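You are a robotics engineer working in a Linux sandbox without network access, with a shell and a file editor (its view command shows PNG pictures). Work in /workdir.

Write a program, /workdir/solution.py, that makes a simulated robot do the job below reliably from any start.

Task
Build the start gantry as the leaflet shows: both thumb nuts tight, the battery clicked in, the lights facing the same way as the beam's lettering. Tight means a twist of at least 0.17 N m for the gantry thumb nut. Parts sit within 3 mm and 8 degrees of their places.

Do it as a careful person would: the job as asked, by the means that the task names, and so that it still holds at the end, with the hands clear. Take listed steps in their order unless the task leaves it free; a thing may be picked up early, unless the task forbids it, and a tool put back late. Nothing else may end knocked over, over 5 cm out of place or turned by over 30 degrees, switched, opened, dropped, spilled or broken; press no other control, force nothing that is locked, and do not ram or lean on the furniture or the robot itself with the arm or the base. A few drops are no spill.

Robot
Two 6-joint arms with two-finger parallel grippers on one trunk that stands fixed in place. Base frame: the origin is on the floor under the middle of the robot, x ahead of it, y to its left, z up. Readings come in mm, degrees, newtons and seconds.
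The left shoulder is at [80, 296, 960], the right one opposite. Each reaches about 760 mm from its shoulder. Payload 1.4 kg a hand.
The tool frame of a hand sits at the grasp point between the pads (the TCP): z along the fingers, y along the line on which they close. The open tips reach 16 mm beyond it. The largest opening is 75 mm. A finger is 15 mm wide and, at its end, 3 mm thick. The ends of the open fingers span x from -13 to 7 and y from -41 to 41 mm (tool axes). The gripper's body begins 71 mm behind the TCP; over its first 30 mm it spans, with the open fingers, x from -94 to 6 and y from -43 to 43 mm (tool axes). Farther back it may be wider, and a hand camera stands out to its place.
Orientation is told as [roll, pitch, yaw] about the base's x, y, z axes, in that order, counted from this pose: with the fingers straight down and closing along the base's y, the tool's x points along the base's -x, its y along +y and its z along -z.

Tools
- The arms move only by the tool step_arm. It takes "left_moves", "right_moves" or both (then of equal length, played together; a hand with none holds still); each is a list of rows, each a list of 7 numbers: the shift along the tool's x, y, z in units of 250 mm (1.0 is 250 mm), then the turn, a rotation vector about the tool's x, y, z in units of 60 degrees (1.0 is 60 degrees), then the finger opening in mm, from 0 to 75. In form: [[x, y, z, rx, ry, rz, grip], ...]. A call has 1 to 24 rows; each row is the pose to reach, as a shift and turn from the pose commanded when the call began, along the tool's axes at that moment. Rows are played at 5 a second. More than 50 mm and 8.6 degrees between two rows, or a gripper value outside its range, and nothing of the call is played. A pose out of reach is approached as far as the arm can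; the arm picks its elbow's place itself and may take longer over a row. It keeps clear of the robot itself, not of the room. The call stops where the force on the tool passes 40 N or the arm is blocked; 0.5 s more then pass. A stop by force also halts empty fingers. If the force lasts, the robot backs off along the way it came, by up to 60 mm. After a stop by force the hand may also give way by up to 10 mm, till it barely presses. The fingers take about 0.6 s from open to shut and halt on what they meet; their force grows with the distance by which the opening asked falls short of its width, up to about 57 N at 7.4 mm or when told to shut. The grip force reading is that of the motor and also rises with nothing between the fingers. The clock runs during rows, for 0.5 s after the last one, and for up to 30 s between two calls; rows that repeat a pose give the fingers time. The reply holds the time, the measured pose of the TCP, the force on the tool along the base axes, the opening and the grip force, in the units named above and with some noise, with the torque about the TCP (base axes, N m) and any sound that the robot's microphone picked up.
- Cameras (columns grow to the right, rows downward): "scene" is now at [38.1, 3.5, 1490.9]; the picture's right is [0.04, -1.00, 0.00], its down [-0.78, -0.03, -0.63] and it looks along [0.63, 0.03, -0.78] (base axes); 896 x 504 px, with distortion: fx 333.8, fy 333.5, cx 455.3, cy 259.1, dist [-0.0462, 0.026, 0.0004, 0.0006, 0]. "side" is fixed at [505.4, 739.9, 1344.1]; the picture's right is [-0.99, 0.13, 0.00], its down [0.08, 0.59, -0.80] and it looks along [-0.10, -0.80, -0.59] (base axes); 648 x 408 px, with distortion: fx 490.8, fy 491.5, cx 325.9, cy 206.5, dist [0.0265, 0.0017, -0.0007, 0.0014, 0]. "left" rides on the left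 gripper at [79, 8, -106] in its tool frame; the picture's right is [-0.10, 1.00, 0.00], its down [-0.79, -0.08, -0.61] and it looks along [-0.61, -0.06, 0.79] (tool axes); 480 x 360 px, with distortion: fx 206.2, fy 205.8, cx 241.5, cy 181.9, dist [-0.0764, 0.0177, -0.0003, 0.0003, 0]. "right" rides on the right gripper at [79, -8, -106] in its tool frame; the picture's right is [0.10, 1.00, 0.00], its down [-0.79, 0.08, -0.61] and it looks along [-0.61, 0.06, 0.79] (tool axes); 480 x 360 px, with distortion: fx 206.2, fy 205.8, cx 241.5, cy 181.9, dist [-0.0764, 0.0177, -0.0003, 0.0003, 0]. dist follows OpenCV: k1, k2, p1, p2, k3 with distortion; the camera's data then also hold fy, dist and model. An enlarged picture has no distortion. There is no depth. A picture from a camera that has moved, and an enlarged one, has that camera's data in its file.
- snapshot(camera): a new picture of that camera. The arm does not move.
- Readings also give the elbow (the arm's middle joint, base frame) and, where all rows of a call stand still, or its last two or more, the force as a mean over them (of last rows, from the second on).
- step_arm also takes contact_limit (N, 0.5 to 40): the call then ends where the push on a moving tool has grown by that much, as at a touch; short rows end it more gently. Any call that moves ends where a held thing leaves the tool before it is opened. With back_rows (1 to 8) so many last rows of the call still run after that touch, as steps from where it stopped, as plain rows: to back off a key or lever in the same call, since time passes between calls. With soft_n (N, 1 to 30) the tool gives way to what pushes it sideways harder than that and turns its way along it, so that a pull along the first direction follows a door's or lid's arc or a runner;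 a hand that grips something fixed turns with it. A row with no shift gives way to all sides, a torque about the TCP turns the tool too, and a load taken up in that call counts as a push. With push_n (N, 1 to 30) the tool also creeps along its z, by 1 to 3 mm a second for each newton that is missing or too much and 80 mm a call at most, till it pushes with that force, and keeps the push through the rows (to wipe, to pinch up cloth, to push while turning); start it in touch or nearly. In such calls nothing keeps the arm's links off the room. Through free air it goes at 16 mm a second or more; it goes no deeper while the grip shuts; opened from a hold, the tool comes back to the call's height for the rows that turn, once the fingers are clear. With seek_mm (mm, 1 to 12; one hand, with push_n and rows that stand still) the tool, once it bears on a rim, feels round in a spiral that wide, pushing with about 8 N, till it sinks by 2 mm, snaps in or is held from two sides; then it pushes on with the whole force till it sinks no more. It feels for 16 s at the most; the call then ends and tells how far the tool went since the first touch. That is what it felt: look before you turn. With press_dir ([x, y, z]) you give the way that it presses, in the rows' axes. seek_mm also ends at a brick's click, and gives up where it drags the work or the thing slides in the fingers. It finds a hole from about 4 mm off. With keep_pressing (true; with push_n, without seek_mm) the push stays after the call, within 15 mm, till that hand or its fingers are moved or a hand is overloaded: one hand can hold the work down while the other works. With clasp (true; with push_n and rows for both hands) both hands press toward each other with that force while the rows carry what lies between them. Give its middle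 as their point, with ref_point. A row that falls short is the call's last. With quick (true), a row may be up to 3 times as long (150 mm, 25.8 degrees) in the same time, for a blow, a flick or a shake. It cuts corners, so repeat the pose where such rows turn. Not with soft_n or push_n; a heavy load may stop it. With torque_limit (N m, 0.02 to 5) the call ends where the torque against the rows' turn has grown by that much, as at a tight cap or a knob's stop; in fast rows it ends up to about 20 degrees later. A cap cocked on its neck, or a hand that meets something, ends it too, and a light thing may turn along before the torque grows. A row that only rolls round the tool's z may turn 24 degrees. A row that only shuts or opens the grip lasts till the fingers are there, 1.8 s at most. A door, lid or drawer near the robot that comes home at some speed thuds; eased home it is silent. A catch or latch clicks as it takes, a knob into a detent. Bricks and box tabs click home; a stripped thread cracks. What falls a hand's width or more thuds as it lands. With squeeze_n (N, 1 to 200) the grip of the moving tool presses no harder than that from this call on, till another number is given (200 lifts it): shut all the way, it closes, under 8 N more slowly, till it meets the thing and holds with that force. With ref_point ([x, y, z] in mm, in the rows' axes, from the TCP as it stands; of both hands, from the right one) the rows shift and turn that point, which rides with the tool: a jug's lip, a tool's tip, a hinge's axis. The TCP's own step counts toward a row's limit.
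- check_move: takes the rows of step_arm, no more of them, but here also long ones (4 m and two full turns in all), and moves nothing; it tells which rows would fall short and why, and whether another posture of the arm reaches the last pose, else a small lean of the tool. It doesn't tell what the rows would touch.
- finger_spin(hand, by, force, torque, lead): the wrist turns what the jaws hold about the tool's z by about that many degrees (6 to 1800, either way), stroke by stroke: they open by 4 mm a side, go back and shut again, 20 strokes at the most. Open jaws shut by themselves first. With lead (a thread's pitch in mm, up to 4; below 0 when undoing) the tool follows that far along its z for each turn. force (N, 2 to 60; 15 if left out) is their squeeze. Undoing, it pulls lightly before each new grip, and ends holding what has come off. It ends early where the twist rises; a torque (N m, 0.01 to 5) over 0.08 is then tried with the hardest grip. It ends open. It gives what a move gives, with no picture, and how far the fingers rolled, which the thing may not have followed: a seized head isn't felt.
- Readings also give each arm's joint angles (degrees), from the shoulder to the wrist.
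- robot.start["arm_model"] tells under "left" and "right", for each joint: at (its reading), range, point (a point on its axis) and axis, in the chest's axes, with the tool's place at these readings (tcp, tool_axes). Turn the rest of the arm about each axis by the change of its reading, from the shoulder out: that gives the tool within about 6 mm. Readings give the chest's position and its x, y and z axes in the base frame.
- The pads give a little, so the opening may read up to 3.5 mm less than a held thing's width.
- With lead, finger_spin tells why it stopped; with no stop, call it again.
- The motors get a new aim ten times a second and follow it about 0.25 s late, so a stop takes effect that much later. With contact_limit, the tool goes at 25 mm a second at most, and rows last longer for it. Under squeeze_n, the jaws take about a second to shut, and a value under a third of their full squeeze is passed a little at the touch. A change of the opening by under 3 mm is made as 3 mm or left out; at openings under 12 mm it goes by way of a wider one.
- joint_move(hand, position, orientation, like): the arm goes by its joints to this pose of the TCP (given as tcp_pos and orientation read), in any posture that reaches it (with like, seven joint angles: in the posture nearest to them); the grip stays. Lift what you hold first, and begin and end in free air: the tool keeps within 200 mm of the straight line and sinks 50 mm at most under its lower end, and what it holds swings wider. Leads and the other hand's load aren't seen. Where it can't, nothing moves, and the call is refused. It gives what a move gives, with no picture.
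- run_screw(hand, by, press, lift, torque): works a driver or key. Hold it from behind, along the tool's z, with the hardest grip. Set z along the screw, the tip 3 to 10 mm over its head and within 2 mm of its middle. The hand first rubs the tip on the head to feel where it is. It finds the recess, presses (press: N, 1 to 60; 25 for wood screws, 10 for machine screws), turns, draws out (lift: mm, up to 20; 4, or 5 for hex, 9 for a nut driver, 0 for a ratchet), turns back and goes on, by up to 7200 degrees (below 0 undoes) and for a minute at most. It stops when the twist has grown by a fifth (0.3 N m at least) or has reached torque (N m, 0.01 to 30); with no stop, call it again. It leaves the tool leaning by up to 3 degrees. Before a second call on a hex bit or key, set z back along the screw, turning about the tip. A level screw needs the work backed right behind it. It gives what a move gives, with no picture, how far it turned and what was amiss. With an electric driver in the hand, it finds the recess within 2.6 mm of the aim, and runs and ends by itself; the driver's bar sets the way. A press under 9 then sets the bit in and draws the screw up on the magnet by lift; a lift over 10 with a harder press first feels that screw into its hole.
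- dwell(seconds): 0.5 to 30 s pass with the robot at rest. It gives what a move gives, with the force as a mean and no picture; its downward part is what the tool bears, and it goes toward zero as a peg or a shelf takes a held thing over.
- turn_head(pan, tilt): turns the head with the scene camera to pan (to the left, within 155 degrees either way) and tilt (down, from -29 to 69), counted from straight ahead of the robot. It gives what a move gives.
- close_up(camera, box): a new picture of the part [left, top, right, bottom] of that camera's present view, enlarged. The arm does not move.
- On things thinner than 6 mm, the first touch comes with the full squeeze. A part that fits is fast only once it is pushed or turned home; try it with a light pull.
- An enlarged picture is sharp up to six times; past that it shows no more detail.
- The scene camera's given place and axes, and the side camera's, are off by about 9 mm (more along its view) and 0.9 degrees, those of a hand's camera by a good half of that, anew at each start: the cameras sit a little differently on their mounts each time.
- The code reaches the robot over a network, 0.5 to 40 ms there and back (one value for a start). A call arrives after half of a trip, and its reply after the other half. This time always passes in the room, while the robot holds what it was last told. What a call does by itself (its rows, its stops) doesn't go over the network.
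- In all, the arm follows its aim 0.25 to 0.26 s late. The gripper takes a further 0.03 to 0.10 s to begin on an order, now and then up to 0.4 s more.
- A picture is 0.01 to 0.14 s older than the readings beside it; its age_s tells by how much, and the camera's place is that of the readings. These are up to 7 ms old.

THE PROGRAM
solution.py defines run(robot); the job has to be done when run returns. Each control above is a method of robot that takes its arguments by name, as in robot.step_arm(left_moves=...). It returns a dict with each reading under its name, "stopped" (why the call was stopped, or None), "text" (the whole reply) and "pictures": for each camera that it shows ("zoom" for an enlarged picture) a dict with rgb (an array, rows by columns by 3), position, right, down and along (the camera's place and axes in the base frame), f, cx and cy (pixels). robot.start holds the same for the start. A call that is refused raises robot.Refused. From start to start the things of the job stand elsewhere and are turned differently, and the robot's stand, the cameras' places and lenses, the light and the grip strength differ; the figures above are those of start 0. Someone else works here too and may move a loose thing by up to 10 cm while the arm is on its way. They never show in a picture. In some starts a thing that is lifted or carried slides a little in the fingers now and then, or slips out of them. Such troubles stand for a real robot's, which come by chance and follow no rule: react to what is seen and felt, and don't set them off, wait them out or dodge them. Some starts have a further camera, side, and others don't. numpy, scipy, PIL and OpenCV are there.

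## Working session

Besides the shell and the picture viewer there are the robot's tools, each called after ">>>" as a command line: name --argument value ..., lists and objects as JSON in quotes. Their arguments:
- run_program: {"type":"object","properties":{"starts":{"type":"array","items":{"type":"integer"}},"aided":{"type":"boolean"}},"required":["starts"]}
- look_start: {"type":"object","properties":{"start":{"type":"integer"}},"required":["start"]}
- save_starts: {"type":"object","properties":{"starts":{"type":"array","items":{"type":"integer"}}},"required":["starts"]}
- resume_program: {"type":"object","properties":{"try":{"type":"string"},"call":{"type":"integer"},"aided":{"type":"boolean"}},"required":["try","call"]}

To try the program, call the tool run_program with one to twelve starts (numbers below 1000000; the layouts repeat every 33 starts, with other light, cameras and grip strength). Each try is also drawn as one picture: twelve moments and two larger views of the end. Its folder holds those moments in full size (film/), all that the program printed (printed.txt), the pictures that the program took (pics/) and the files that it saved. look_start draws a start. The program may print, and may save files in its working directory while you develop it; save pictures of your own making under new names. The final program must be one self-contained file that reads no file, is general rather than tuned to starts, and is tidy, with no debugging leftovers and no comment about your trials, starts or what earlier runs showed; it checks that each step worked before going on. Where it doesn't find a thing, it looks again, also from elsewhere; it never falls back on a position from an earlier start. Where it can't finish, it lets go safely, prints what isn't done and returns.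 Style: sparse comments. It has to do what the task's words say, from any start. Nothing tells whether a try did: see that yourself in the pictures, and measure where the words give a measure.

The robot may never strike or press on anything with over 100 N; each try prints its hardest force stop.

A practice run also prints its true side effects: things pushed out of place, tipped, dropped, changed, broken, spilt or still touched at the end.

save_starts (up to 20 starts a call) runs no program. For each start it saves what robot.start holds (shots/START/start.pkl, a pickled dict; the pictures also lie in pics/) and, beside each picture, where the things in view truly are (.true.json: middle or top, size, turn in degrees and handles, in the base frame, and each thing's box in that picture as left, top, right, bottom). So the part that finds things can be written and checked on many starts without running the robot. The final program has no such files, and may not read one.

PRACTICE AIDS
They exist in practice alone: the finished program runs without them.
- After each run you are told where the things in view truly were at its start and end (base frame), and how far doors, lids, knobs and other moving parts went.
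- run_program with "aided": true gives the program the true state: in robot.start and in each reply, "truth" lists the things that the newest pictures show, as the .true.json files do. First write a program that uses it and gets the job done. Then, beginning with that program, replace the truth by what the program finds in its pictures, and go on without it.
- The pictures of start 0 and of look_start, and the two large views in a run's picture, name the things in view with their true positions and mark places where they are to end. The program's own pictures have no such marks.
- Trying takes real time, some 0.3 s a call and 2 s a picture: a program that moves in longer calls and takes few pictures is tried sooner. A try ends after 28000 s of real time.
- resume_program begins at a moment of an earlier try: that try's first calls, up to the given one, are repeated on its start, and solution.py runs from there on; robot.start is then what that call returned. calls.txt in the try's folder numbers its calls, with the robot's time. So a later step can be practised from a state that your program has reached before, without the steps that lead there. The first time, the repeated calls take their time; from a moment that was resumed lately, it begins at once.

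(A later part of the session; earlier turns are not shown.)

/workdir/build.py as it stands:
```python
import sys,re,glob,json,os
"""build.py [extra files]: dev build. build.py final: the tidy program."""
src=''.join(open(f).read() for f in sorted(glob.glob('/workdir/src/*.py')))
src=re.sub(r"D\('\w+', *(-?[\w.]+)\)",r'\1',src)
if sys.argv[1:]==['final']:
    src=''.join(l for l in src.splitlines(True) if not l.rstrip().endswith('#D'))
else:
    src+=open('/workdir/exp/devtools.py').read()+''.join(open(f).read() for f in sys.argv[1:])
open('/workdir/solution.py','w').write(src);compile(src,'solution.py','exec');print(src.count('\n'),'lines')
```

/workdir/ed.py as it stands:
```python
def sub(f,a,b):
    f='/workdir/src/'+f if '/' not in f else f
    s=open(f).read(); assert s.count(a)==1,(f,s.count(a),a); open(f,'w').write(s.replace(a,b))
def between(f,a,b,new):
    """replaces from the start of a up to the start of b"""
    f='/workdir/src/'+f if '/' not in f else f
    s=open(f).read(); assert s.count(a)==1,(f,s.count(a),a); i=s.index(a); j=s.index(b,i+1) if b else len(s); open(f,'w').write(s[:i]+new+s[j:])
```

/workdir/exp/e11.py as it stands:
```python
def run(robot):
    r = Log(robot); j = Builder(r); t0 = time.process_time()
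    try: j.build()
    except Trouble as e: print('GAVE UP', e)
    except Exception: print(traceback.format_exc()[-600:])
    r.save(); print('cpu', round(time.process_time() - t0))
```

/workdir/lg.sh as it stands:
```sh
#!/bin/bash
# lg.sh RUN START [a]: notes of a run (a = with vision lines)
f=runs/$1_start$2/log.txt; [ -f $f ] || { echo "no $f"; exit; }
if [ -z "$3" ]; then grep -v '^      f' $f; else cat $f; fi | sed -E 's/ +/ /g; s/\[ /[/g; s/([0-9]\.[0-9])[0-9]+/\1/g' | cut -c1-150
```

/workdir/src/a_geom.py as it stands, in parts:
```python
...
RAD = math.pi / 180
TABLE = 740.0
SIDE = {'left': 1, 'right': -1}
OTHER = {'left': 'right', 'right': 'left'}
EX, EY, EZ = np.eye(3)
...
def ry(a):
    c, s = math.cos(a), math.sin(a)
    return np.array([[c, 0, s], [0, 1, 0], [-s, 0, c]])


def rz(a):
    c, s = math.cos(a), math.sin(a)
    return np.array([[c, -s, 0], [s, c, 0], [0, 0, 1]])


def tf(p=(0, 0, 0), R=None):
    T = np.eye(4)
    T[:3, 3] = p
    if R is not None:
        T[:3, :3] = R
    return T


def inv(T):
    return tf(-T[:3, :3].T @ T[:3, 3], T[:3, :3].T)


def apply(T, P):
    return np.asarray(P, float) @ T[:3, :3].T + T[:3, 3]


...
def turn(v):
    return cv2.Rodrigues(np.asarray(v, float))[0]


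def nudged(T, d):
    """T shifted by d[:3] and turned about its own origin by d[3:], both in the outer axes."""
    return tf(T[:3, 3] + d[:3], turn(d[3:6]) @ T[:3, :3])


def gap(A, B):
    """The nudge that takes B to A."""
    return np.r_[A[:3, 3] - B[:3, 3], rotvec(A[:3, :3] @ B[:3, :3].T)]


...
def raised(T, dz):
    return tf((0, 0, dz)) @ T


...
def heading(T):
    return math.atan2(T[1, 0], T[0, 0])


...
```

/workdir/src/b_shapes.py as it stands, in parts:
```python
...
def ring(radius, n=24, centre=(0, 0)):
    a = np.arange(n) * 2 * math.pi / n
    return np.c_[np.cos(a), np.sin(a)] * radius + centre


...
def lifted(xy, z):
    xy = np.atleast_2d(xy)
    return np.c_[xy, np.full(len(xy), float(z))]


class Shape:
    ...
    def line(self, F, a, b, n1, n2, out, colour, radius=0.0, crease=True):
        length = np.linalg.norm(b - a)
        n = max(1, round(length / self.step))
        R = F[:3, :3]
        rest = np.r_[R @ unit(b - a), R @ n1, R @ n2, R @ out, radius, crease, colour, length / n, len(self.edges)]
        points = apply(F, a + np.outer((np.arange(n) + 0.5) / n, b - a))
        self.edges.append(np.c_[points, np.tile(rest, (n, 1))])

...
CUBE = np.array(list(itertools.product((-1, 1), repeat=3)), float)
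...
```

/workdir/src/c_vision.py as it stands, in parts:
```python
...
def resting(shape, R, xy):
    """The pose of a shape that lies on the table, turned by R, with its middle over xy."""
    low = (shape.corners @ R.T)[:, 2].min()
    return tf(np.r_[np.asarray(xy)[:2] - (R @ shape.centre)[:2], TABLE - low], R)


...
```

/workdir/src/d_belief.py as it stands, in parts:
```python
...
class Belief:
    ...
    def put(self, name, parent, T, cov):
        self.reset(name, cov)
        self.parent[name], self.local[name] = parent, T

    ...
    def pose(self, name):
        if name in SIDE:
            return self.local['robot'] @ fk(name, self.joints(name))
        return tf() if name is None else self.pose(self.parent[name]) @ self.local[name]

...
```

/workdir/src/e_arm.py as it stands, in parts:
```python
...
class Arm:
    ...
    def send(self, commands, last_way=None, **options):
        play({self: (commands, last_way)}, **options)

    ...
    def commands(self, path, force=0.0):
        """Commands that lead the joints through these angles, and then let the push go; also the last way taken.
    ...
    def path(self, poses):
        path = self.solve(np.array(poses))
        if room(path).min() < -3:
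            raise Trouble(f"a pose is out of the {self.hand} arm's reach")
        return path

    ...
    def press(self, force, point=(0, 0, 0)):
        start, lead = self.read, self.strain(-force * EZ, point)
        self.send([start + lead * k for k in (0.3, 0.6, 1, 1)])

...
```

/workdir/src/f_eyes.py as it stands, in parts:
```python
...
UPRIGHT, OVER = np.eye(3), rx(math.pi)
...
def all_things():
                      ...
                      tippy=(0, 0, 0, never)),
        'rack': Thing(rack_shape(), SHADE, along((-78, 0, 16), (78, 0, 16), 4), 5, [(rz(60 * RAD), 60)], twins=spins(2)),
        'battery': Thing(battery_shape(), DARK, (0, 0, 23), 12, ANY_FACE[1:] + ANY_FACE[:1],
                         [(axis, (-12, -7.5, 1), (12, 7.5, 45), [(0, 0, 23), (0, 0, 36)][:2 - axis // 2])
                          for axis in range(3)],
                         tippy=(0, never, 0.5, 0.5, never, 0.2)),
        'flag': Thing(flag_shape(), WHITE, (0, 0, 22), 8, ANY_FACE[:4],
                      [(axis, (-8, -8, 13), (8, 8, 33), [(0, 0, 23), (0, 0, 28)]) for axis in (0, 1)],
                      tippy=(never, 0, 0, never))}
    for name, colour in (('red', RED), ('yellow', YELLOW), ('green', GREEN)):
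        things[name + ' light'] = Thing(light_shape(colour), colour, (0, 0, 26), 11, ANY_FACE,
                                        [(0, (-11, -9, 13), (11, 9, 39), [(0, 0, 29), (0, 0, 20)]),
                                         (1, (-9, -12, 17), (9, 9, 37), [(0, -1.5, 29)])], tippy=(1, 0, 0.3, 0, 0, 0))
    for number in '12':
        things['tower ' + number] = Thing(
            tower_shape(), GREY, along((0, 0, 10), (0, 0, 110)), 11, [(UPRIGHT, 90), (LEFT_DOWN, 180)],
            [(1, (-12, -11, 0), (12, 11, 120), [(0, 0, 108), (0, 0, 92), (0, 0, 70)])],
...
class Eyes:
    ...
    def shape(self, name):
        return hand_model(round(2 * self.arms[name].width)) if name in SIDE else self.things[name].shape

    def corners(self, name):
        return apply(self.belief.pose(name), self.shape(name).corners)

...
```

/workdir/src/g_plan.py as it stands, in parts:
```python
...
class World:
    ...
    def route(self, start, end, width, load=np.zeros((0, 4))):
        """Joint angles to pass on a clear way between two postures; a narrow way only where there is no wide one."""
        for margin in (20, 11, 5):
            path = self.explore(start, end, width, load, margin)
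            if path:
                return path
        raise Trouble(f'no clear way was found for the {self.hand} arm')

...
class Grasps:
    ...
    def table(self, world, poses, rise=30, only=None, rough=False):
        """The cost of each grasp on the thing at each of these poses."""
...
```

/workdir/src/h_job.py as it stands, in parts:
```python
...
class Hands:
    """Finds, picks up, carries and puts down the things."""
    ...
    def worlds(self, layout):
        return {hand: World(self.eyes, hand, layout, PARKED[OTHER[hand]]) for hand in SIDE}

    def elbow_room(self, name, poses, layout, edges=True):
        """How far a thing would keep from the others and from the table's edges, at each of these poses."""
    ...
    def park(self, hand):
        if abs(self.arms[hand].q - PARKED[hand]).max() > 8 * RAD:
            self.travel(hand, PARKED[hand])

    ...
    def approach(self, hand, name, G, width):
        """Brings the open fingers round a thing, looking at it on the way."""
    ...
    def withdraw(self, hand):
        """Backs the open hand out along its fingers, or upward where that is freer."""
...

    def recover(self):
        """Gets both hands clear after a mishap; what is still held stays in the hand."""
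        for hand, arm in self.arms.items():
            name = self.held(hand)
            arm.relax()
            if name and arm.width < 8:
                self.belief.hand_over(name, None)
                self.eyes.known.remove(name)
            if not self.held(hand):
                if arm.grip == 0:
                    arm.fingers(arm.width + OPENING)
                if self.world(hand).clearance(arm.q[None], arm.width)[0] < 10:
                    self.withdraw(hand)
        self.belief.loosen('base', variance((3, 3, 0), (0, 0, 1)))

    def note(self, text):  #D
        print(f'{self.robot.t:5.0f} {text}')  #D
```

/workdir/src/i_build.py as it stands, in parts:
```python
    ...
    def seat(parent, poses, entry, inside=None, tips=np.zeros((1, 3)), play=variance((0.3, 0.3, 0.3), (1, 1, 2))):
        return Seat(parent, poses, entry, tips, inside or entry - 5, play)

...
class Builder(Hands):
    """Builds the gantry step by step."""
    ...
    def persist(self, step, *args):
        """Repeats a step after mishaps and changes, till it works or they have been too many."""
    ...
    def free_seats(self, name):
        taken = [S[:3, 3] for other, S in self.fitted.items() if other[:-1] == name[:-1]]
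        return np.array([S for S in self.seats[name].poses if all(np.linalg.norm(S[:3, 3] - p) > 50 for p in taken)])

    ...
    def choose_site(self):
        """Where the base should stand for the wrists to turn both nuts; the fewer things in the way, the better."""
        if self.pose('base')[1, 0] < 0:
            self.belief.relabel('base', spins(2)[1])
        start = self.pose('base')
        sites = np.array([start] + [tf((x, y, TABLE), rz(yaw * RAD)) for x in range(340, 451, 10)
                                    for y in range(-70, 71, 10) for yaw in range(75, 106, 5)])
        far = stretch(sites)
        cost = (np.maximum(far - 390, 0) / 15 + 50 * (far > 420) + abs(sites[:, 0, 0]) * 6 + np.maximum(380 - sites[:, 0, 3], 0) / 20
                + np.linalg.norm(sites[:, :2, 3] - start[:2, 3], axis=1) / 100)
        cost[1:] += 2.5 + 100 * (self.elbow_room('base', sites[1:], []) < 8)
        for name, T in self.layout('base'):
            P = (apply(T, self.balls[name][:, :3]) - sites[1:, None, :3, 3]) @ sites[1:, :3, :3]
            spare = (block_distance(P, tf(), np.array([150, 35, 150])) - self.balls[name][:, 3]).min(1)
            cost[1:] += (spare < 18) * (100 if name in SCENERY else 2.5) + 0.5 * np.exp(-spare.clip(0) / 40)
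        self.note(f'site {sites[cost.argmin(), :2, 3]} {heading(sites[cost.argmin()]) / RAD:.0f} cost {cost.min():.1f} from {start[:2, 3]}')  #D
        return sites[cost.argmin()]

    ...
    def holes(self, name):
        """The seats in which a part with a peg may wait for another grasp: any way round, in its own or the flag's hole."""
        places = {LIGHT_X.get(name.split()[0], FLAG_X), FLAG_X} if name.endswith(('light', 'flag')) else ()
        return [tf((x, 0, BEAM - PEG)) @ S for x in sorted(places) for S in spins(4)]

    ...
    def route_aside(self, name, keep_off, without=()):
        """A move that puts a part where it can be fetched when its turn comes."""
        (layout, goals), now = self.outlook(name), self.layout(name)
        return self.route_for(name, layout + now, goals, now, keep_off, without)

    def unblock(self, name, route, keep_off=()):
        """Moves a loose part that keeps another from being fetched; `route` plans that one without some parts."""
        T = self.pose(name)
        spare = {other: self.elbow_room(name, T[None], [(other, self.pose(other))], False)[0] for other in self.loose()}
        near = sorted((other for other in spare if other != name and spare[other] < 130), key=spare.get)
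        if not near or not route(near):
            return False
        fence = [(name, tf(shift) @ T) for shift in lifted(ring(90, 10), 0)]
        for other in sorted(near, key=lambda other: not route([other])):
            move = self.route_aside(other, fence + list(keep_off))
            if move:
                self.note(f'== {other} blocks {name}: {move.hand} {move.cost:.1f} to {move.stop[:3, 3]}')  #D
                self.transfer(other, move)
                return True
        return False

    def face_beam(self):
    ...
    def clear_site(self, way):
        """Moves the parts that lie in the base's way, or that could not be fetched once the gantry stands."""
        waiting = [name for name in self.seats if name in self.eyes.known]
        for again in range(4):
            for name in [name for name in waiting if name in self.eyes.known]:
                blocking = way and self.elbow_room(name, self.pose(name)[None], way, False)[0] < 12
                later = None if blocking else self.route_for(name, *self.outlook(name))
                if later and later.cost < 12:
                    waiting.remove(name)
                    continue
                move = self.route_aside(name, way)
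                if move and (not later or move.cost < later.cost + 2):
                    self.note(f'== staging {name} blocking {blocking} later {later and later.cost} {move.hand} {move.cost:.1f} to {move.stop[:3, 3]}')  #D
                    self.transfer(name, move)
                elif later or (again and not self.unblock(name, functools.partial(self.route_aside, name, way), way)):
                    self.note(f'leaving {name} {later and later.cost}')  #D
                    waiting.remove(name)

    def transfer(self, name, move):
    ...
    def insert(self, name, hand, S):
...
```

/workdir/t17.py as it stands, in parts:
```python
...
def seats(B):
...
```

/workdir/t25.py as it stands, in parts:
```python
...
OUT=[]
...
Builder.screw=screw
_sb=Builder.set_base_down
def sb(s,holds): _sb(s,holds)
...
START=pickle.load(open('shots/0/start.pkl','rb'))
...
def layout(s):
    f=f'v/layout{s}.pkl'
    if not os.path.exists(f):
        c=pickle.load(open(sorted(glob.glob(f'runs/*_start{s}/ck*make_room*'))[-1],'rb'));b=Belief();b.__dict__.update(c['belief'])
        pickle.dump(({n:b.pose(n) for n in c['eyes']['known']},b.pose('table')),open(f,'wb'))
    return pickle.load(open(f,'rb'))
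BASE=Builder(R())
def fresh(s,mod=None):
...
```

```bash
cd /workdir && cat t28.py; cat > t30.py <<'E'
from t25 import *
g=BASE.grasps[sys.argv[1]]
rows=collections.defaultdict(list)
for G,w,c in zip(g.poses,g.widths,g.costs):
    ax='xyz'[abs(G[:3,1]).argmax()]+'+-'[int(G[:3,1].sum()<0)]
    flat=[k for k in range(3) if k!=abs(G[:3,1]).argmax()]
    a=round(math.degrees(math.atan2(G[flat[0],2],-G[flat[1],2])))
    rows[ax].append((a,round(G[flat[1],3])))
for k,v in rows.items():
    d=collections.defaultdict(list)
    for a,z in v: d[a].append(z)
    print(k,' '.join(f'{a}:{min(z)}-{max(z)}' for a,z in sorted(d.items())))
E
python3 t30.py flag; python3 - <<'E'
from t25 import *
for s in (10,15,26):
    j=fresh(s);T=j.pose('flag');print(s,T[:3,3],heading(T)/RAD,T[2,2])
E
```

```text
"""t28.py START NAME [without..]: what limits the picks"""
from t25 import *
s,name=sys.argv[1:3];s,*m=map(int,s.split(':'));j=fresh(s,*m);g=j.grasps[name];T=j.pose(name);lay=j.layout(name,*sys.argv[3:]);rows=[]
print(T[:3,3],heading(T)/RAD)
for h in SIDE:
  W=World(j.eyes,h,lay,PARKED[OTHER[h]])
  for S in j.things[name].twins:
    tools=T@S@g.poses
    for k in np.nonzero(tools[:,2,2]<.3)[0]:
        q=ik(h,np.array([tools[k],backed_off(tools[k],40),raised(tools[k],30)]));r=room(q).min()
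        if r>-6:
            w=g.widths[k]+OPENING;c=W.clearance(q,w).min()
            rows.append((min(r-2.5,c-.8),h,k,q,w,r,c,tools[k]))
rows.sort(key=lambda r:-r[0])
for _,h,k,q,w,r,c,tool in rows[:7]:
    by=min([(World(j.eyes,h,[],PARKED[OTHER[h]]).clearance(q,w).min()-.01,'table')]+[(World(j.eyes,h,[o],PARKED[OTHER[h]]).clearance(q,w).min(),o[0]) for o in lay])
    print(h,k,'w',g.widths[k],'tilt',round(math.acos(-tool[2,2])/RAD),'z',round(tool[2,3]-740),f'room {r:.1f} clear {c:.1f}',by[1],(q[0]/RAD).round())
x+ -165:12-32 -150:13-30 -135:15-29 -120:17-27 -105:20-26 -90:19-28 -75:18-31 -60:28-28 15:30-34 30:21-38 45:22-36 60:24-34 75:25-31 90:23-32 105:20-33 120:18-34 135:15-34 150:13-34 165:12-34 180:12-33
x- -180:12-33 -165:12-34 -150:13-34 -135:15-34 -120:18-34 -105:20-33 -90:23-32 -75:25-31 -60:24-34 -45:22-36 -30:21-38 -15:30-34 60:28-28 75:18-31 90:19-28 105:20-26 120:17-27 135:15-29 150:13-30 165:12-32
y+ -180:12-33 -165:12-34 -150:13-34 -135:15-34 -120:18-34 -105:20-33 -90:23-32 -75:25-31 -60:24-34 -45:26-36 -15:39-39 0:34-39 15:29-39 30:24-38 45:17-36 60:17-34 75:18-31 90:19-28 105:20-26 120:17-27 135:15-29 150:13-30 165:12-32
y- -165:12-32 -150:13-30 -135:15-29 -120:17-27 -105:20-26 -90:19-28 -75:22-31 -60:28-34 -45:36-36 -30:38-38 -15:30-39 0:34-39 15:19-39 30:21-38 45:22-36 60:24-34 75:25-31 90:23-32 105:20-33 120:18-34 135:15-34 150:13-34 165:12-34 180:12-33
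10 [ 436.94 -188.11  739.9 ] -5.2138630494665525 0.9999819071083348
15 [ 599.18 -328.21  740.  ] -103.0 1.0
26 [ 579.48 -219.53  740.  ] -42.0 1.0
```

```bash
cd /workdir && cat > t31.py <<'E'
"""t31.py START NAME: run up to NAME, list feasible picks and goal grasps"""
from t25 import *
s,name=sys.argv[1:3];s,*m=map(int,s.split(':'));j=fresh(s,*m)
j.persist(j.make_room)
for n in j.seats:
    if n==name: break
    j.persist(j.step,n)
g=j.grasps[name];T=j.pose(name);W=j.worlds(j.layout(name));seat=j.seats[name]
def show(c):
    d=collections.defaultdict(lambda:99)
    for k in np.nonzero(np.isfinite(c))[0]:
        G=g.poses[k];ax='xyz'[abs(G[:3,1]).argmax()]+'+-'[int(G[:3,1].sum()<0)];flat=[i for i in range(3) if i!=abs(G[:3,1]).argmax()]
        key=ax+str(round(math.degrees(math.atan2(G[flat[0],2],-G[flat[1],2]))));d[key]=min(d[key],c[k]+g.costs[k])
    return ' '.join(f'{k}:{v:.0f}' for k,v in d.items())
print('at',T[:3,3],heading(T)/RAD,T[2,:3],'beam',j.pose('beam')[:3,3],heading(j.pose('beam'))/RAD)
print([(n,P[:2,3].round()) for n,P in j.layout(name) if np.linalg.norm((P-T)[:2,3])<200])
for h,w in W.items():
    print(h,'pick',show(g.table(w,T@j.things[name].twins).min(0)))
    print(h,'goal',show(g.table(w,j.pose(seat.parent)@j.free_seats(name),seat.entry+20).min(0)))
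    for S in j.holes(name)[:4]: print(h,'  hole',round(heading(S)/RAD),show(g.table(w,[j.pose('beam')@S]).min(0)))
E
python3 t31.py 10 flag & python3 t31.py 26 flag > /tmp/o2; wait; cat /tmp/o2 | grep -v hole
```

```text
at [ 436.94 -188.11  739.9 ] -5.2138630494665525 [ 0. -0.  1.] beam [440.   -0.  866.8] 89.99999999999997
[('base', array([440.,  -0.])), ('beam', array([440.,  -0.])), ('rack', array([ 469., -277.])), ('battery', array([440., -72.])), ('red light', array([440., -30.])), ('yellow light', array([440.,  -0.])), ('tower 2', array([ 440., -125.])), ('nut 2', array([ 440., -125.]))]
left pick 
left goal x+-75:2 x+-60:2 y+-15:3 y+-45:2 y+-60:2 y--75:2 y--60:1 y--45:1 y--30:1 y--15:1
left   hole 0 x+-75:2 x+-60:2 y+-15:3 y+-45:2 y+-60:2 y--75:2 y--60:1 y--45:1 y--30:1 y--15:1
left   hole 90 x+15:3 x+30:2 x+45:2 x+60:2 x-75:2 x-60:2 y--75:2 y--60:1 y--45:1 y--30:1 y--15:1
left   hole 180 x-75:2 x-60:2 y+75:2 y+60:1 y+45:1 y+30:1 y+15:1 y-15:3 y-30:2 y-45:2 y-60:2
left   hole -90 x+-75:2 x+-60:2 x--15:3 x--30:2 x--45:2 x--60:2 y+75:2 y+60:1 y+45:1 y+30:1 y+15:1
right pick x+30:2 y+-15:4
right goal x+-90:2 x+-75:2 x+-60:2 y+30:1
right   hole 0 x+-90:2 x+-75:2 x+-60:2 y+30:1
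right   hole 90 y--90:2 y--75:2 y--60:1 y--45:1 y--30:1
right   hole 180 x-90:2 x-75:2 x-60:2 y--30:1
right   hole -90 y+90:2 y+75:2 y+60:1 y+45:1 y+30:1
at [ 579.48 -219.53  740.  ] -42.0 [0. 0. 1.] beam [430.   10.  866.8] 90.0
[('tower 2', array([ 430., -115.])), ('nut 2', array([ 430., -115.])), ('rack', array([ 439., -275.]))]
left pick 
left goal x+-75:2 x+-60:2 y+-15:3 y+-45:2 y+-60:2 y+-75:4 y--75:2 y--60:1 y--45:1 y--30:1 y--15:1
right pick y+15:1
right goal x+-90:2 x+-75:2 x+-60:2 y+30:1
```

```bash
cd /workdir && cat > /tmp/p2.py <<'E'
import sys; sys.path.insert(0,'/workdir')
from ed import *
sub('f_eyes.py',"tippy=(never, 0, 0, never))}","tippy=(3, 0, 0, never))}")
f='h_job.py'
sub(f,'''    def recover(self):''','''    def shoves(self, name):
        """Where the fingertips start, how they move, how hard they bear down, and how the thing will then lie.

        A low thing is dragged by its top, and a tall one is tipped over."""
        T, thing = self.pose(name), self.things[name]
        spot, top = apply(T, thing.spine.mean(0)), self.eyes.corners(name)[:, 2].max()
        if top < TABLE + 32:
            B, half = max(thing.shape.blocks, key=lambda block: block[1].prod())
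            spot[2] = apply(T @ B, half * CUBE)[:, 2].max() + 4
            return [(spot, shift, 4, tf(shift) @ T) for far in (45, 85) for shift in lifted(ring(far, 12), 0)]
        spot[2] = top - 12 - 48 * (name == 'flag') + 6 * name.endswith('light')
        ways = [sign * T[:3, axis] for axis in ((1,) if name == 'flag' else (0, 1)) for sign in (1, -1)]
        return [(spot - 28 * way, 46 * way, 0,
                 resting(thing.shape, turn(np.cross(EZ, way) * 90 * RAD) @ T[:3, :3], spot + (top - TABLE + 25) / 2 * way))
                for way in ways]

    def shove(self, name, keep_off=()):
        """Shifts a thing that no grasp can fetch, with the shut fingertips. Returns whether there was a way."""
        T, layout, grasps, options = self.pose(name), self.layout(name), self.grasps[name], []
        round_it, without = self.worlds(layout + [(name, T)]), self.worlds(layout)
        turns = np.array([tf(R=rz(way * RAD) @ ry(lean * RAD) @ rz(roll * RAD) @ OVER) for way in range(0, 360, 20)
                          for lean in (10, 30, 45, 55, 65) for roll in range(0, 360, 30)])
        tips = turns[:, :3, :3] @ np.array([(x, y, 16) for x in (6.5, -4.65) for y in (-2.7, 2.7)]).T
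        turns[:, :3, 3] = np.c_[-tips[:, :2].mean(2), -tips[:, 2].min(1)]
        for start, shift, force, end in self.shoves(name):
            spare = self.elbow_room(name, np.array([nudged(T, gap(end, T) * k) for k in (0.4, 0.7, 1)]), layout)
            if spare.min() < 8 or self.elbow_room(name, end[None], keep_off)[0] < 15:
                continue
            then = min((grasps.table(world, end @ self.things[name].twins) + grasps.costs).min() for world in without.values())
            then = min(then, 8) + 40 / spare[-1] + np.linalg.norm(end[:2, 3] - (400, 0)) / 200
            for hand in SIDE:
                tools = tf(start) @ turns
                cost = sum(without[hand].cost(tf(shift * k) @ tools, 1, rough=True) for k in (0, 1))
                tools = tools[np.argsort(cost)[:min(np.isfinite(cost).sum(), 60)]]
                if len(tools):
                    cost = round_it[hand].cost(tools, 1) + sum(without[hand].cost(tf(shift * k) @ tools, 1) for k in (0.5, 1))
                    options.append((cost.min() / 2 + then, hand, tools[cost.argmin()], shift, force))
        cost, hand, tool, shift, force = min(options, key=lambda option: option[0], default=[np.inf] * 5)
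        if np.isinf(cost):
            return False
        self.note(f'== shove {name} {hand} {cost:.1f} tilt {math.acos(-tool[2, 2]) / RAD:.0f} by {shift} {force}')  #D
        arm = self.arms[hand]
        self.park(OTHER[hand])
        self.approach(hand, name, inv(T) @ tool, 1)
        arm.press(force)
        self.eyes.known.remove(name)
        arm.send(*arm.commands(arm.path([tf(shift * k / 8) @ arm.pose for k in range(1, 9)]), -force))
        arm.line(raised(arm.pose, 30))
        self.withdraw(hand)
        self.search([name])
        return True

    def recover(self):''')
f='i_build.py'
sub(f,'''        """Moves a loose part that keeps another from being fetched; `route` plans that one without some parts."""''',
'''        """Moves what keeps a part from being fetched, or else shoves the part; `route` plans it without some others."""''')
sub(f,'''        if not near or not route(near):
            return False
        fence = [(name, tf(shift) @ T) for shift in lifted(ring(90, 10), 0)]
        for other in sorted(near, key=lambda other: not route([other])):
            move = self.route_aside(other, fence + list(keep_off))
            if move:
                self.note(f'== {other} blocks {name}: {move.hand} {move.cost:.1f} to {move.stop[:3, 3]}')  #D
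                self.transfer(other, move)
                return True
        return False
''','''        near = sorted(near, key=lambda other: not route([other])) if near and route(near) else []
        fence = [(name, tf(shift) @ T) for shift in lifted(ring(90, 10), 0)]
        for other in near:
            move = self.route_aside(other, fence + list(keep_off))
            if move:
                self.note(f'== {other} blocks {name}: {move.hand} {move.cost:.1f} to {move.stop[:3, 3]}')  #D
                self.transfer(other, move)
                return True
        low = [other for other in near if self.eyes.corners(other)[:, 2].max() < TABLE + 32]
        return not gently and any(self.shove(other, keep_off) for other in low + [name])
''')
sub(f,"def unblock(self, name, route, keep_off=()):","def unblock(self, name, route, keep_off=(), gently=False):")
sub(f,'''                elif later or (again and not self.unblock(name, functools.partial(self.route_aside, name, way), way)):''',
'''                elif later or (again and not self.unblock(name, functools.partial(self.route_aside, name, way), way,
                                                          gently=bool(way and not blocking))):''')
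sub(f,"np.maximum(far - 390, 0) / 15","np.maximum(far - 385, 0) / 11")
sub('/workdir/t25.py',"_sb=Builder.set_base_down","""_sh,_shs=Hands.shove,Hands.shoves
def shove(s,name,k=()):
    opts=_shs(s,name);srch=s.search
    def search(w):
        t=[t for t in OUT if t.startswith('== shove')][-1];e=[o[3] for o in opts if f'by {o[1]}' in t][0]
        s.belief.put(name,None,e,np.eye(6)*1e-6);s.eyes.known.append(name);srch(w)
    s.search=search
    try: return _sh(s,name,k)
    finally: del s.search
Hands.shove=shove
_sb=Builder.set_base_down""")
E
python3 /tmp/p2.py; export OMP_NUM_THREADS=1; python3 t25.py -v 0 12 15 > /tmp/o1 & python3 t25.py -v 3 24 10 26; wait; cat /tmp/o1
```

```text
3 ok picks 15 cpu 5 ['site [390 20.] 90 14 from [624 34]', 'staging nut 1 b1 later None L 7 to [440 320 739]', 'staging green b1 later None R 5 to [ 418 -440 740 ]', 'staging yellow b1 later None L 5 to [540 318 740 ]', 'leaving nut 2 None', 'shove nut 2 L 13 t55 by [-38 22 0 ] 4', 'tower 1: L 1 t30', 'tower 2: L 1 t45', 'beam: R 3 t15', 'nut 1: L 2 t15', 'screw L 234', 'nut 2: L 2 t45', 'screw R 242', 'battery: L 7 t12 stop [400 383 748]', 'battery: L 2 t30', 'click R 1 t15', 'red: R 1 t15', 'green: R 1 t30', 'yellow: L 1 t30', 'flag: R 1 t30']
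24 ok picks 21 cpu 12 ['site [380 -10.] 95 8 from [543 -34]', 'staging flag b1 later None L 8 to [420 294 740 ]', 'tower 2 blocks tower 1: L 4 to [500 280 740.]', 'leaving beam None', 'leaving nut 1 None', 'leaving tower 1 None', 'shove tower 1 L 11 t30 by [20 40 0] 0', 'shove beam L 4 t30 by [-73 42 0 ] 4', 'shove nut 1 L 6 t55 by [-38 22 0 ] 4', 'shove tower 1 L 4 t30 by [-45 0 0.] 4', 'tower 1: L 1 t31', 'tower 2: L 1 t30', 'beam: L 7 t0 stop [540 180 740.]', 'beam: L 2 t15', 'nut 1: L 3 t45', 'screw R 242', 'nut 2: L 2 t15', 'screw L 242', 'battery: L 6 t0 stop [511 199 748 ]', 'battery: L 3 t30', 'click R 1 t15', 'red: R 5 t1 stop [ 401 -419 740 ]', 'red: R 1 t15', 'green: R 1 t30', 'yellow: R 9 t1 stop [ 408 -338 752 ]', 'yellow: R 6 t45 stop [ 401 -400 740 ]', 'yellow: R 1 t30', 'flag: L 1 t15']
10 ok picks 12 cpu 9 ['site [440 0.] 90 7 from [465 7]', 'tower 1: L 1 t30', 'tower 2: L 1 t45', 'beam: R 5 t15', 'nut 1: L 2 t30', 'screw L 234', 'nut 2: L 2 t30', 'screw R 242', 'battery: R 6 t15 stop [ 360 -337 748]', 'battery: R 1 t15', 'click R 2 t15', 'red: R 1 t30', 'green: L 1 t30', 'yellow: R 1 t30', 'flag: R 9 t30 stop [352 -92 740 ]', 'flag: L 1 t30']
26 ok picks 12 cpu 6 ['site [380 40.] 90 7 from [480 80.]', 'staging beam b1 later None L 6 to [420 280 740.]', 'tower 1: L 1 t30', 'tower 2: L 1 t45', 'beam: L 2 t15', 'nut 1: L 2 t30', 'screw L 242', 'nut 2: L 2 t30', 'screw R 242', 'battery: L 3 t30', 'click R 1 t15', 'red: R 1 t30', 'green: R 1 t30', 'yellow: L 5 t30 stop [460 278 740 ]', 'yellow: L 1 t30', 'flag: R 1 t30']
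0 ok picks 17 cpu 8 ['site [380 40.] 90 8 from [612 8.]', 'staging beam b1 later None L 6 to [460 380 740.]', 'leaving battery None', 'shove battery L 14 t45 by [ 0 45 0.] 4', 'shove battery L 12 t55 by [-38 22 0 ] 4', 'shove battery L 7 t30 by [-45 0 0.] 4', 'tower 1: L 1 t30', 'tower 2: L 1 t45', 'beam: L 2 t15', 'nut 1: L 2 t15', 'screw L 242', 'nut 2: L 2 t30', 'screw R 242', 'battery: L 11 t30 stop [520 217 748]', 'battery: L 2 t30', 'click R 1 t15', 'red: L 6 t15 stop [460 278 740 ]', 'red: L 1 t30', 'green: R 5 t15 stop [ 358 -420 740 ]', 'green: R 1 t30', 'yellow: R 2 t15', 'flag: R 1 t30']
12 ok picks 16 cpu 17 ['site [390 20.] 90 7 from [482 33]', 'staging beam b1 later None L 6 to [440 320 740.]', 'leaving yellow None', 'shove yellow R 4 t10 by [-45 -1 -0] 0', 'tower 1: L 2 t29', 'tower 2: L 1 t45', 'beam: L 2 t15', 'nut 1: L 2 t15', 'screw L 234', 'nut 2: R 2 t15', 'screw R 242', 'battery: L 6 t15 stop [380 257 748]', 'battery: L 2 t30', 'click R 1 t15', 'red: R 1 t30', 'green: R 1 t30', 'yellow: R 9 t15 stop [521 -80 752 ]', 'yellow: L 6 t45 stop [518 180 740 ]', 'yellow: L 1 t30', 'flag: R 7 t30 stop [390 92 870]', 'flag: L 1 t30']
15 ok picks 19 cpu 10 ['site [390 -20.] 90 12 from [503 -50.]', 'staging beam b1 later None R 6 to [ 380 -340 740.]', 'staging nut 1 b1 later None L 7 to [540 320 739]', 'staging nut 2 b1 later None L 7 to [440 300 739]', 'leaving flag None', 'shove flag R 12 t30 by [ 44 -10 0 ] 0', 'shove flag R 4 t30 by [-38 -22 0 ] 4', 'tower 1: L 1 t30', 'tower 2: L 1 t45', 'beam: R 2 t15', 'nut 1: L 2 t30', 'screw L 242', 'nut 2: L 2 t30', 'screw R 242', 'battery: L 2 t30', 'click R 1 t15', 'red: R 2 t45', 'green: R 1 t15', 'yellow: R 10 t30 stop [ 390 -322 750 ]', 'yellow: R 6 t45 stop [ 380 -258 740 ]', 'yellow: R 1 t15', 'flag: R 11 t15 stop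 [325 148 749 ]', 'flag: L 7 t30 stop [390 52 870]', 'flag: L 1 t30']
```

```bash
cd /workdir && python3 - <<'E'
from ed import *
sub('i_build.py',"gently=bool(way and not blocking))):","gently=not blocking and bool(way or name.startswith('tower')))):")
E
cat > br.sh <<'E'
#!/bin/bash
# br.sh RUN: brief of each start: troubles, sounds, stops, last line
for d in runs/$1_start*; do s=${d##*start}; echo "## $s: $(./lg.sh $1 $s | grep -E 'TROUBLE|SAYS|REFUSED|afresh|shove|gone' | sed -E 's/^ ?([0-9]+) \[[0-9]+\]/\1/; s/TROUBLE the/T/; s/does not lie as expected/unexp/' | cut -c1-${2:-70} | head -${3:-14} | tr '\n' '|')"; done
E
chmod +x br.sh; python3 build.py exp/e11.py
```

```text
2797 lines
```

>>> run_program --starts '[1,2,6,11,3,12]'

```text
start 1: the program ran to its end; ended at 1513 s after 1285 calls; force stops 0; side effects: none; picture: runs/024_start1/film.png
truly, at the start (base frame, mm): gantry base middle [579.0, 66.0, 820.0], turned 80.0 degrees; gantry beam middle [400.0, 202.0, 751.0], turned 91.0 degrees; truss tower middle [580.0, 254.0, 800.0], turned -93.0 degrees; truss tower middle [632.0, 346.0, 800.0], turned -93.0 degrees; red start light middle [464.0, -63.0, 760.0], turned -78.0 degrees; yellow start light middle [472.0, -272.0, 760.0], turned -106.0 degrees; green start light middle [464.0, 30.0, 760.0], turned 17.0 degrees; chequered flag middle [528.0, -158.0, 784.0], turned -116.0 degrees; gantry thumb nut middle [460.0, 112.0, 746.0], turned 41.0 degrees; gantry thumb nut middle [532.0, 319.0, 746.0], turned -136.0 degrees; block battery middle [403.0, 392.0, 749.0], turned 84.0 degrees
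truly, at the end (base frame, mm): gantry base middle [389.0, 37.0, 820.0], turned 91.0 degrees; gantry beam middle [389.0, 37.0, 878.0], turned 91.0 degrees; truss tower middle [387.0, 162.0, 807.0], turned -89.0 degrees; truss tower middle [391.0, -87.0, 807.0], turned -179.0 degrees; red start light middle [391.0, 7.0, 891.0], turned 92.0 degrees; yellow start light middle [391.0, 37.0, 891.0], turned 93.0 degrees; green start light middle [390.0, 67.0, 891.0], turned 91.0 degrees; chequered flag middle [387.0, 123.0, 915.0], turned 91.0 degrees; gantry thumb nut middle [391.0, -88.0, 889.0], turned 64.0 degrees; gantry thumb nut middle [387.0, 162.0, 889.0], turned 158.0 degrees; block battery middle [389.0, -35.0, 907.0], turned 92.0 degrees
truly, parts that move: pedal bin lid turns from 0 (shut) to 94 (open) degrees: -0 at the start, -0 to -0 on the way, -0 at the end
cpu 105

start 2: the program ran to its end; ended at 1714 s after 1552 calls; force stops 0; side effects: none; picture: runs/024_start2/film.png
truly, at the start (base frame, mm): gantry base middle [486.0, 32.0, 820.0], turned -88.0 degrees; gantry beam middle [321.0, 0.0, 751.0], turned -95.0 degrees; truss tower middle [401.0, 181.0, 800.0], turned -127.0 degrees; truss tower middle [642.0, 275.0, 800.0], turned -87.0 degrees; red start light middle [382.0, -63.0, 760.0], turned 74.0 degrees; yellow start light middle [335.0, -201.0, 760.0], turned 123.0 degrees; green start light middle [270.0, -388.0, 760.0], turned -34.0 degrees; chequered flag middle [471.0, -222.0, 784.0], turned -114.0 degrees; gantry thumb nut middle [259.0, 84.0, 746.0], turned -178.0 degrees; gantry thumb nut middle [406.0, 68.0, 746.0], turned 154.0 degrees; block battery middle [424.0, 368.0, 749.0], turned 25.0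 degrees; start gantry leaflet middle [634.0, -43.0, 883.0], turned -87.0 degrees
truly, at the end (base frame, mm): gantry base middle [347.0, 6.0, 820.0], turned -88.0 degrees; gantry beam middle [347.0, 7.0, 878.0], turned 92.0 degrees; truss tower middle [351.0, -118.0, 807.0], turned -177.0 degrees; truss tower middle [342.0, 132.0, 807.0], turned -88.0 degrees; red start light middle [349.0, -23.0, 891.0], turned 93.0 degrees; yellow start light middle [348.0, 7.0, 891.0], turned 93.0 degrees; green start light middle [347.0, 37.0, 891.0], turned 92.0 degrees; chequered flag middle [436.0, -87.0, 753.0], turned -123.0 degrees; gantry thumb nut middle [351.0, -118.0, 889.0], turned 167.0 degrees; gantry thumb nut middle [342.0, 131.0, 889.0], turned 111.0 degrees; block battery middle [348.0, -64.0, 907.0], turned 94.0 degrees; start gantry leaflet middle [634.0, -43.0, 883.0], turned -87.0 degrees
truly, parts that move: pedal bin lid turns from 0 (shut) to 94 (open) degrees: -0 at the start, -0 to -0 on the way, -0 at the end
GAVE UP no way was found to bring the flag to its place
cpu 115

start 6: the program ran to its end; ended at 3353 s after 3454 calls; force stops 0; side effects: none; picture: runs/024_start6/film.png
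truly, at the start (base frame, mm): gantry base middle [518.0, -63.0, 820.0], turned -96.0 degrees; gantry beam middle [289.0, 94.0, 751.0], turned -82.0 degrees; truss tower middle [419.0, 193.0, 800.0], turned -61.0 degrees; truss tower middle [591.0, 362.0, 800.0], turned -74.0 degrees; red start light middle [431.0, -72.0, 760.0], turned 27.0 degrees; yellow start light middle [295.0, -133.0, 760.0], turned 60.0 degrees; green start light middle [499.0, -303.0, 760.0], turned 137.0 degrees; chequered flag middle [324.0, -220.0, 749.0], turned 118.0 degrees; gantry thumb nut middle [283.0, 334.0, 746.0], turned -65.0 degrees; gantry thumb nut middle [471.0, 345.0, 746.0], turned 171.0 degrees; block battery middle [504.0, 140.0, 749.0], turned 103.0 degrees; start gantry leaflet middle [665.0, 78.0, 883.0], turned -90.0 degrees
truly, at the end (base frame, mm): gantry base middle [353.0, 65.0, 820.0], turned -90.0 degrees; gantry beam middle [352.0, 65.0, 878.0], turned 89.0 degrees; truss tower middle [353.0, 191.0, 807.0], turned 0.0 degrees; truss tower middle [351.0, -59.0, 807.0], turned 179.0 degrees; red start light middle [353.0, 35.0, 891.0], turned 88.0 degrees; yellow start light middle [354.0, 65.0, 891.0], turned 87.0 degrees; green start light middle [354.0, 95.0, 891.0], turned 89.0 degrees; chequered flag middle [470.0, 338.0, 749.0], turned 130.0 degrees; gantry thumb nut middle [352.0, -60.0, 889.0], turned -79.0 degrees; gantry thumb nut middle [354.0, 190.0, 889.0], turned 97.0 degrees; block battery middle [352.0, -7.0, 906.0], turned -91.0 degrees
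truly, parts that move: pedal bin lid turns from 0 (shut) to 94 (open) degrees: -0 at the start, -0 to -0 on the way, -0 at the end
GAVE UP no way was found to bring the flag to its place
cpu 217

start 11: the program ran to its end; ended at 123 s after 93 calls; force stops 0; side effects: gantry beam is still touched; picture: runs/024_start11/film.png
truly, at the start (base frame, mm): gantry base middle [549.0, 85.0, 820.0], turned -93.0 degrees; gantry beam middle [423.0, 82.0, 751.0], turned -83.0 degrees; truss tower middle [564.0, 325.0, 800.0], turned -66.0 degrees; truss tower middle [509.0, 298.0, 800.0], turned -50.0 degrees; red start light middle [537.0, -212.0, 752.0], turned 154.0 degrees; yellow start light middle [351.0, -154.0, 760.0], turned 118.0 degrees; green start light middle [518.0, -146.0, 760.0], turned -112.0 degrees; chequered flag middle [441.0, -321.0, 784.0], turned -50.0 degrees; gantry thumb nut middle [324.0, 174.0, 746.0], turned -165.0 degrees; gantry thumb nut middle [352.0, 260.0, 746.0], turned 151.0 degrees; block battery middle [421.0, 332.0, 749.0], turned 76.0 degrees
truly, at the end (base frame, mm): gantry base middle [549.0, 85.0, 820.0], turned -93.0 degrees; gantry beam middle [468.0, -12.0, 769.0], turned -75.0 degrees; truss tower middle [564.0, 325.0, 800.0], turned -66.0 degrees; truss tower middle [509.0, 298.0, 800.0], turned -50.0 degrees; red start light middle [537.0, -212.0, 752.0], turned 154.0 degrees; yellow start light middle [351.0, -154.0, 760.0], turned 118.0 degrees; green start light middle [611.0, -160.0, 751.0], turned -97.0 degrees; chequered flag middle [441.0, -321.0, 784.0], turned -50.0 degrees; gantry thumb nut middle [324.0, 174.0, 746.0], turned -165.0 degrees; gantry thumb nut middle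 [352.0, 260.0, 746.0], turned 151.0 degrees; block battery middle [421.0, 332.0, 749.0], turned 76.0 degrees; start gantry leaflet middle [700.0, 48.0, 883.0], turned -86.0 degrees
GAVE UP no place was found to put the beam down
cpu 24

start 3: the program ran to its end; ended at 1278 s after 1144 calls; force stops 0; side effects: gantry green on the floor; picture: runs/024_start3/film.png
truly, at the start (base frame, mm): gantry base middle [616.0, 41.0, 820.0], turned 87.0 degrees; gantry beam middle [493.0, 15.0, 751.0], turned 81.0 degrees; truss tower middle [504.0, 228.0, 800.0], turned -63.0 degrees; truss tower middle [636.0, 341.0, 800.0], turned -119.0 degrees; red start light middle [357.0, -188.0, 760.0], turned 9.0 degrees; yellow start light middle [409.0, 73.0, 760.0], turned 163.0 degrees; green start light middle [348.0, -50.0, 760.0], turned -151.0 degrees; chequered flag middle [580.0, -165.0, 784.0], turned 86.0 degrees; gantry thumb nut middle [375.0, 138.0, 746.0], turned -32.0 degrees; gantry thumb nut middle [737.0, 370.0, 746.0], turned -128.0 degrees; block battery middle [437.0, 222.0, 749.0], turned 104.0 degrees
truly, at the end (base frame, mm): gantry base middle [427.0, 16.0, 820.0], turned 81.0 degrees; gantry beam middle [427.0, 16.0, 878.0], turned 80.0 degrees; truss tower middle [448.0, 139.0, 807.0], turned -99.0 degrees; truss tower middle [406.0, -107.0, 807.0], turned -99.0 degrees; red start light middle [357.0, -188.0, 760.0], turned 9.0 degrees; yellow start light middle [413.0, -423.0, 760.0], turned 29.0 degrees; green start light middle [49.0, 1178.0, 12.0], turned 104.0 degrees; chequered flag middle [580.0, -165.0, 784.0], turned 86.0 degrees; gantry thumb nut middle [406.0, -107.0, 889.0], turned -76.0 degrees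; gantry thumb nut middle [447.0, 140.0, 889.0], turned -112.0 degrees; block battery middle [399.0, 10.0, 756.0], turned 168.0 degrees; start gantry leaflet middle [757.0, 40.0, 883.0], turned -90.0 degrees
truly, parts that move: pedal bin lid turns from 0 (shut) to 94 (open) degrees: -0 at the start, -0 to -0 on the way, -0 at the end
GAVE UP no way was found to bring the battery to its place
cpu 92

start 12: the program ran to its end; ended at 1188 s after 1033 calls; force stops 0; side effects: none; picture: runs/024_start12/film.png
truly, at the start (base frame, mm): gantry base middle [492.0, 30.0, 820.0], turned -85.0 degrees; gantry beam middle [377.0, -29.0, 751.0], turned 90.0 degrees; truss tower middle [490.0, 246.0, 800.0], turned -105.0 degrees; truss tower middle [442.0, 217.0, 800.0], turned -64.0 degrees; red start light middle [433.0, -275.0, 760.0], turned 6.0 degrees; yellow start light middle [452.0, -451.0, 760.0], turned 2.0 degrees; green start light middle [512.0, -233.0, 760.0], turned -93.0 degrees; chequered flag middle [349.0, -281.0, 784.0], turned 163.0 degrees; gantry thumb nut middle [310.0, 351.0, 746.0], turned 122.0 degrees; gantry thumb nut middle [306.0, 163.0, 746.0], turned 65.0 degrees; block battery middle [586.0, 113.0, 749.0], turned -141.0 degrees; start gantry leaflet middle [701.0, -8.0, 883.0], turned -90.0 degrees
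truly, at the end (base frame, mm): gantry base middle [393.0, 22.0, 820.0], turned -87.0 degrees; gantry beam middle [393.0, 22.0, 878.0], turned 93.0 degrees; truss tower middle [387.0, 147.0, 807.0], turned -87.0 degrees; truss tower middle [399.0, -102.0, 807.0], turned -87.0 degrees; red start light middle [433.0, -275.0, 760.0], turned 6.0 degrees; yellow start light middle [378.0, -432.0, 760.0], turned 21.0 degrees; green start light middle [512.0, -233.0, 760.0], turned -93.0 degrees; chequered flag middle [349.0, -281.0, 784.0], turned 163.0 degrees; gantry thumb nut middle [387.0, 147.0, 889.0], turned -16.0 degrees; gantry thumb nut middle [399.0, -103.0, 895.0], turned -55.0 degrees; block battery middle [586.0, 113.0, 749.0], turned -141.0 degrees
truly, parts that move: pedal bin lid turns from 0 (shut) to 94 (open) degrees: -0 at the start, -0 to -0 on the way, -0 at the end
GAVE UP the nut 2 was not found
cpu 106
```

```bash
cd /workdir; ./br.sh 024
```

```text
## 1: 407 SAYS stopped in row 3 (left hand): the torque grew by the amount a|637 SAYS stopped in row 12 (left hand): the torque grew by the amount |958 SAYS stopped in row 12 (right hand): the torque grew by the amount|1007 T battery is not free to be taken so|1076 ['battery'] seem gone in left camera|1161 SAYS ['heard: snap']|
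## 11: 80 SAYS stopped in row 7 (right hand): the held thing left the tool; t|80 TROUBLE stopped in row 7 (right hand): the held thing left the tool|88 ['green light'] seem gone in scene camera|111 TROUBLE no place was found to put the beam down|114 TROUBLE no place was found to put the beam down|116 TROUBLE no place was found to put the beam down|118 TROUBLE no place was found to put the beam down|120 TROUBLE no place was found to put the beam down|123 TROUBLE no place was found to put the beam down|
## 12: 61 T cameras do not agree on the base|109 calibration starts afresh|112 calibration starts afresh|120 calibration starts afresh|131 calibration starts afresh|151 calibration starts afresh|151 T right camera did not make out the base|185 calibration starts afresh|222 calibration starts afresh|233 calibration starts afresh|240 calibration starts afresh|321 ['battery'] seem gone in left camera|364 == shove yellow light right 4.5 tilt 10 by [-46. 0.5 -0.2] 0|393 == shove yellow light right 4.4 tilt 10 by [-45.9 -2.3 0.0] 0|
## 2: 447 ['green light'] seem gone in scene camera|715 SAYS stopped in row 13 (left hand): the torque grew by the amount |751 T nut 2 is no longer there|756 T nut 2 unexp|1032 SAYS stopped in row 15 (right hand): the torque grew by the amoun|1110 T battery is not free to be taken so|1114 ['green light'] seem gone in scene camera|1226 T battery does not sit in its place|1265 T battery does not sit in its place|1312 T battery does not sit in its place|1381 SAYS ['heard: snap']|1656 T flag was not seen over its place|1700 TROUBLE no way was found to bring the flag to its place|1704 TROUBLE no way was found to bring the flag to its place|
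## 3: 712 SAYS stopped in row 22 (right hand): the torque grew by the amount|800 SAYS stopped in row 3 (left hand): the torque grew by the amount a|1035 SAYS stopped in row 13 (left hand): the torque grew by the amount|1136 T battery is no longer there|1140 SAYS ['heard: thud, thud, thud']|1163 T battery does not sit in its place|1165 ['green light'] seem gone in scene camera|1170 ['green light'] seem gone in scene camera|1175 ['green light'] seem gone in right camera|1210 T battery was not found|1213 ['green light'] seem gone in scene camera|1218 ['green light'] seem gone in scene camera|1222 ['green light'] seem gone in right camera|1258 T battery was not found|
## 6: 205 == shove battery left 3.0 tilt 10 by [-42.5 -73.6 0. ] 4|234 == shove battery left 3.0 tilt 30 by [-0. -45. 0.] 4|257 == shove battery left 3.0 tilt 30 by [22.5 38.9 0. ] 4|492 SAYS stopped in row 3 (left hand): the torque grew by the amount a|714 SAYS stopped in row 11 (left hand): the torque grew by the amount |802 SAYS stopped in row 3 (right hand): the torque grew by the amount |1035 SAYS stopped in row 13 (right hand): the torque grew by the amoun|1067 == shove battery left 2.9 tilt 30 by [-22.5 -38.9 0. ] 4|1103 == shove battery left 2.9 tilt 30 by [-22.5 -38.9 0. ] 4|1130 == shove battery left 3.0 tilt 10 by [0. 45. 0.] 4|1157 == shove battery left 3.0 tilt 10 by [0. 45. 0.] 4|1186 == shove battery left 3.0 tilt 10 by [0. 45. 0.] 4|1213 == shove battery right 3.0 tilt 30 by [-0. -45. 0.] 4|1240 == shove battery left 3.0 tilt 10 by [0. 45. 0.] 4|
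```

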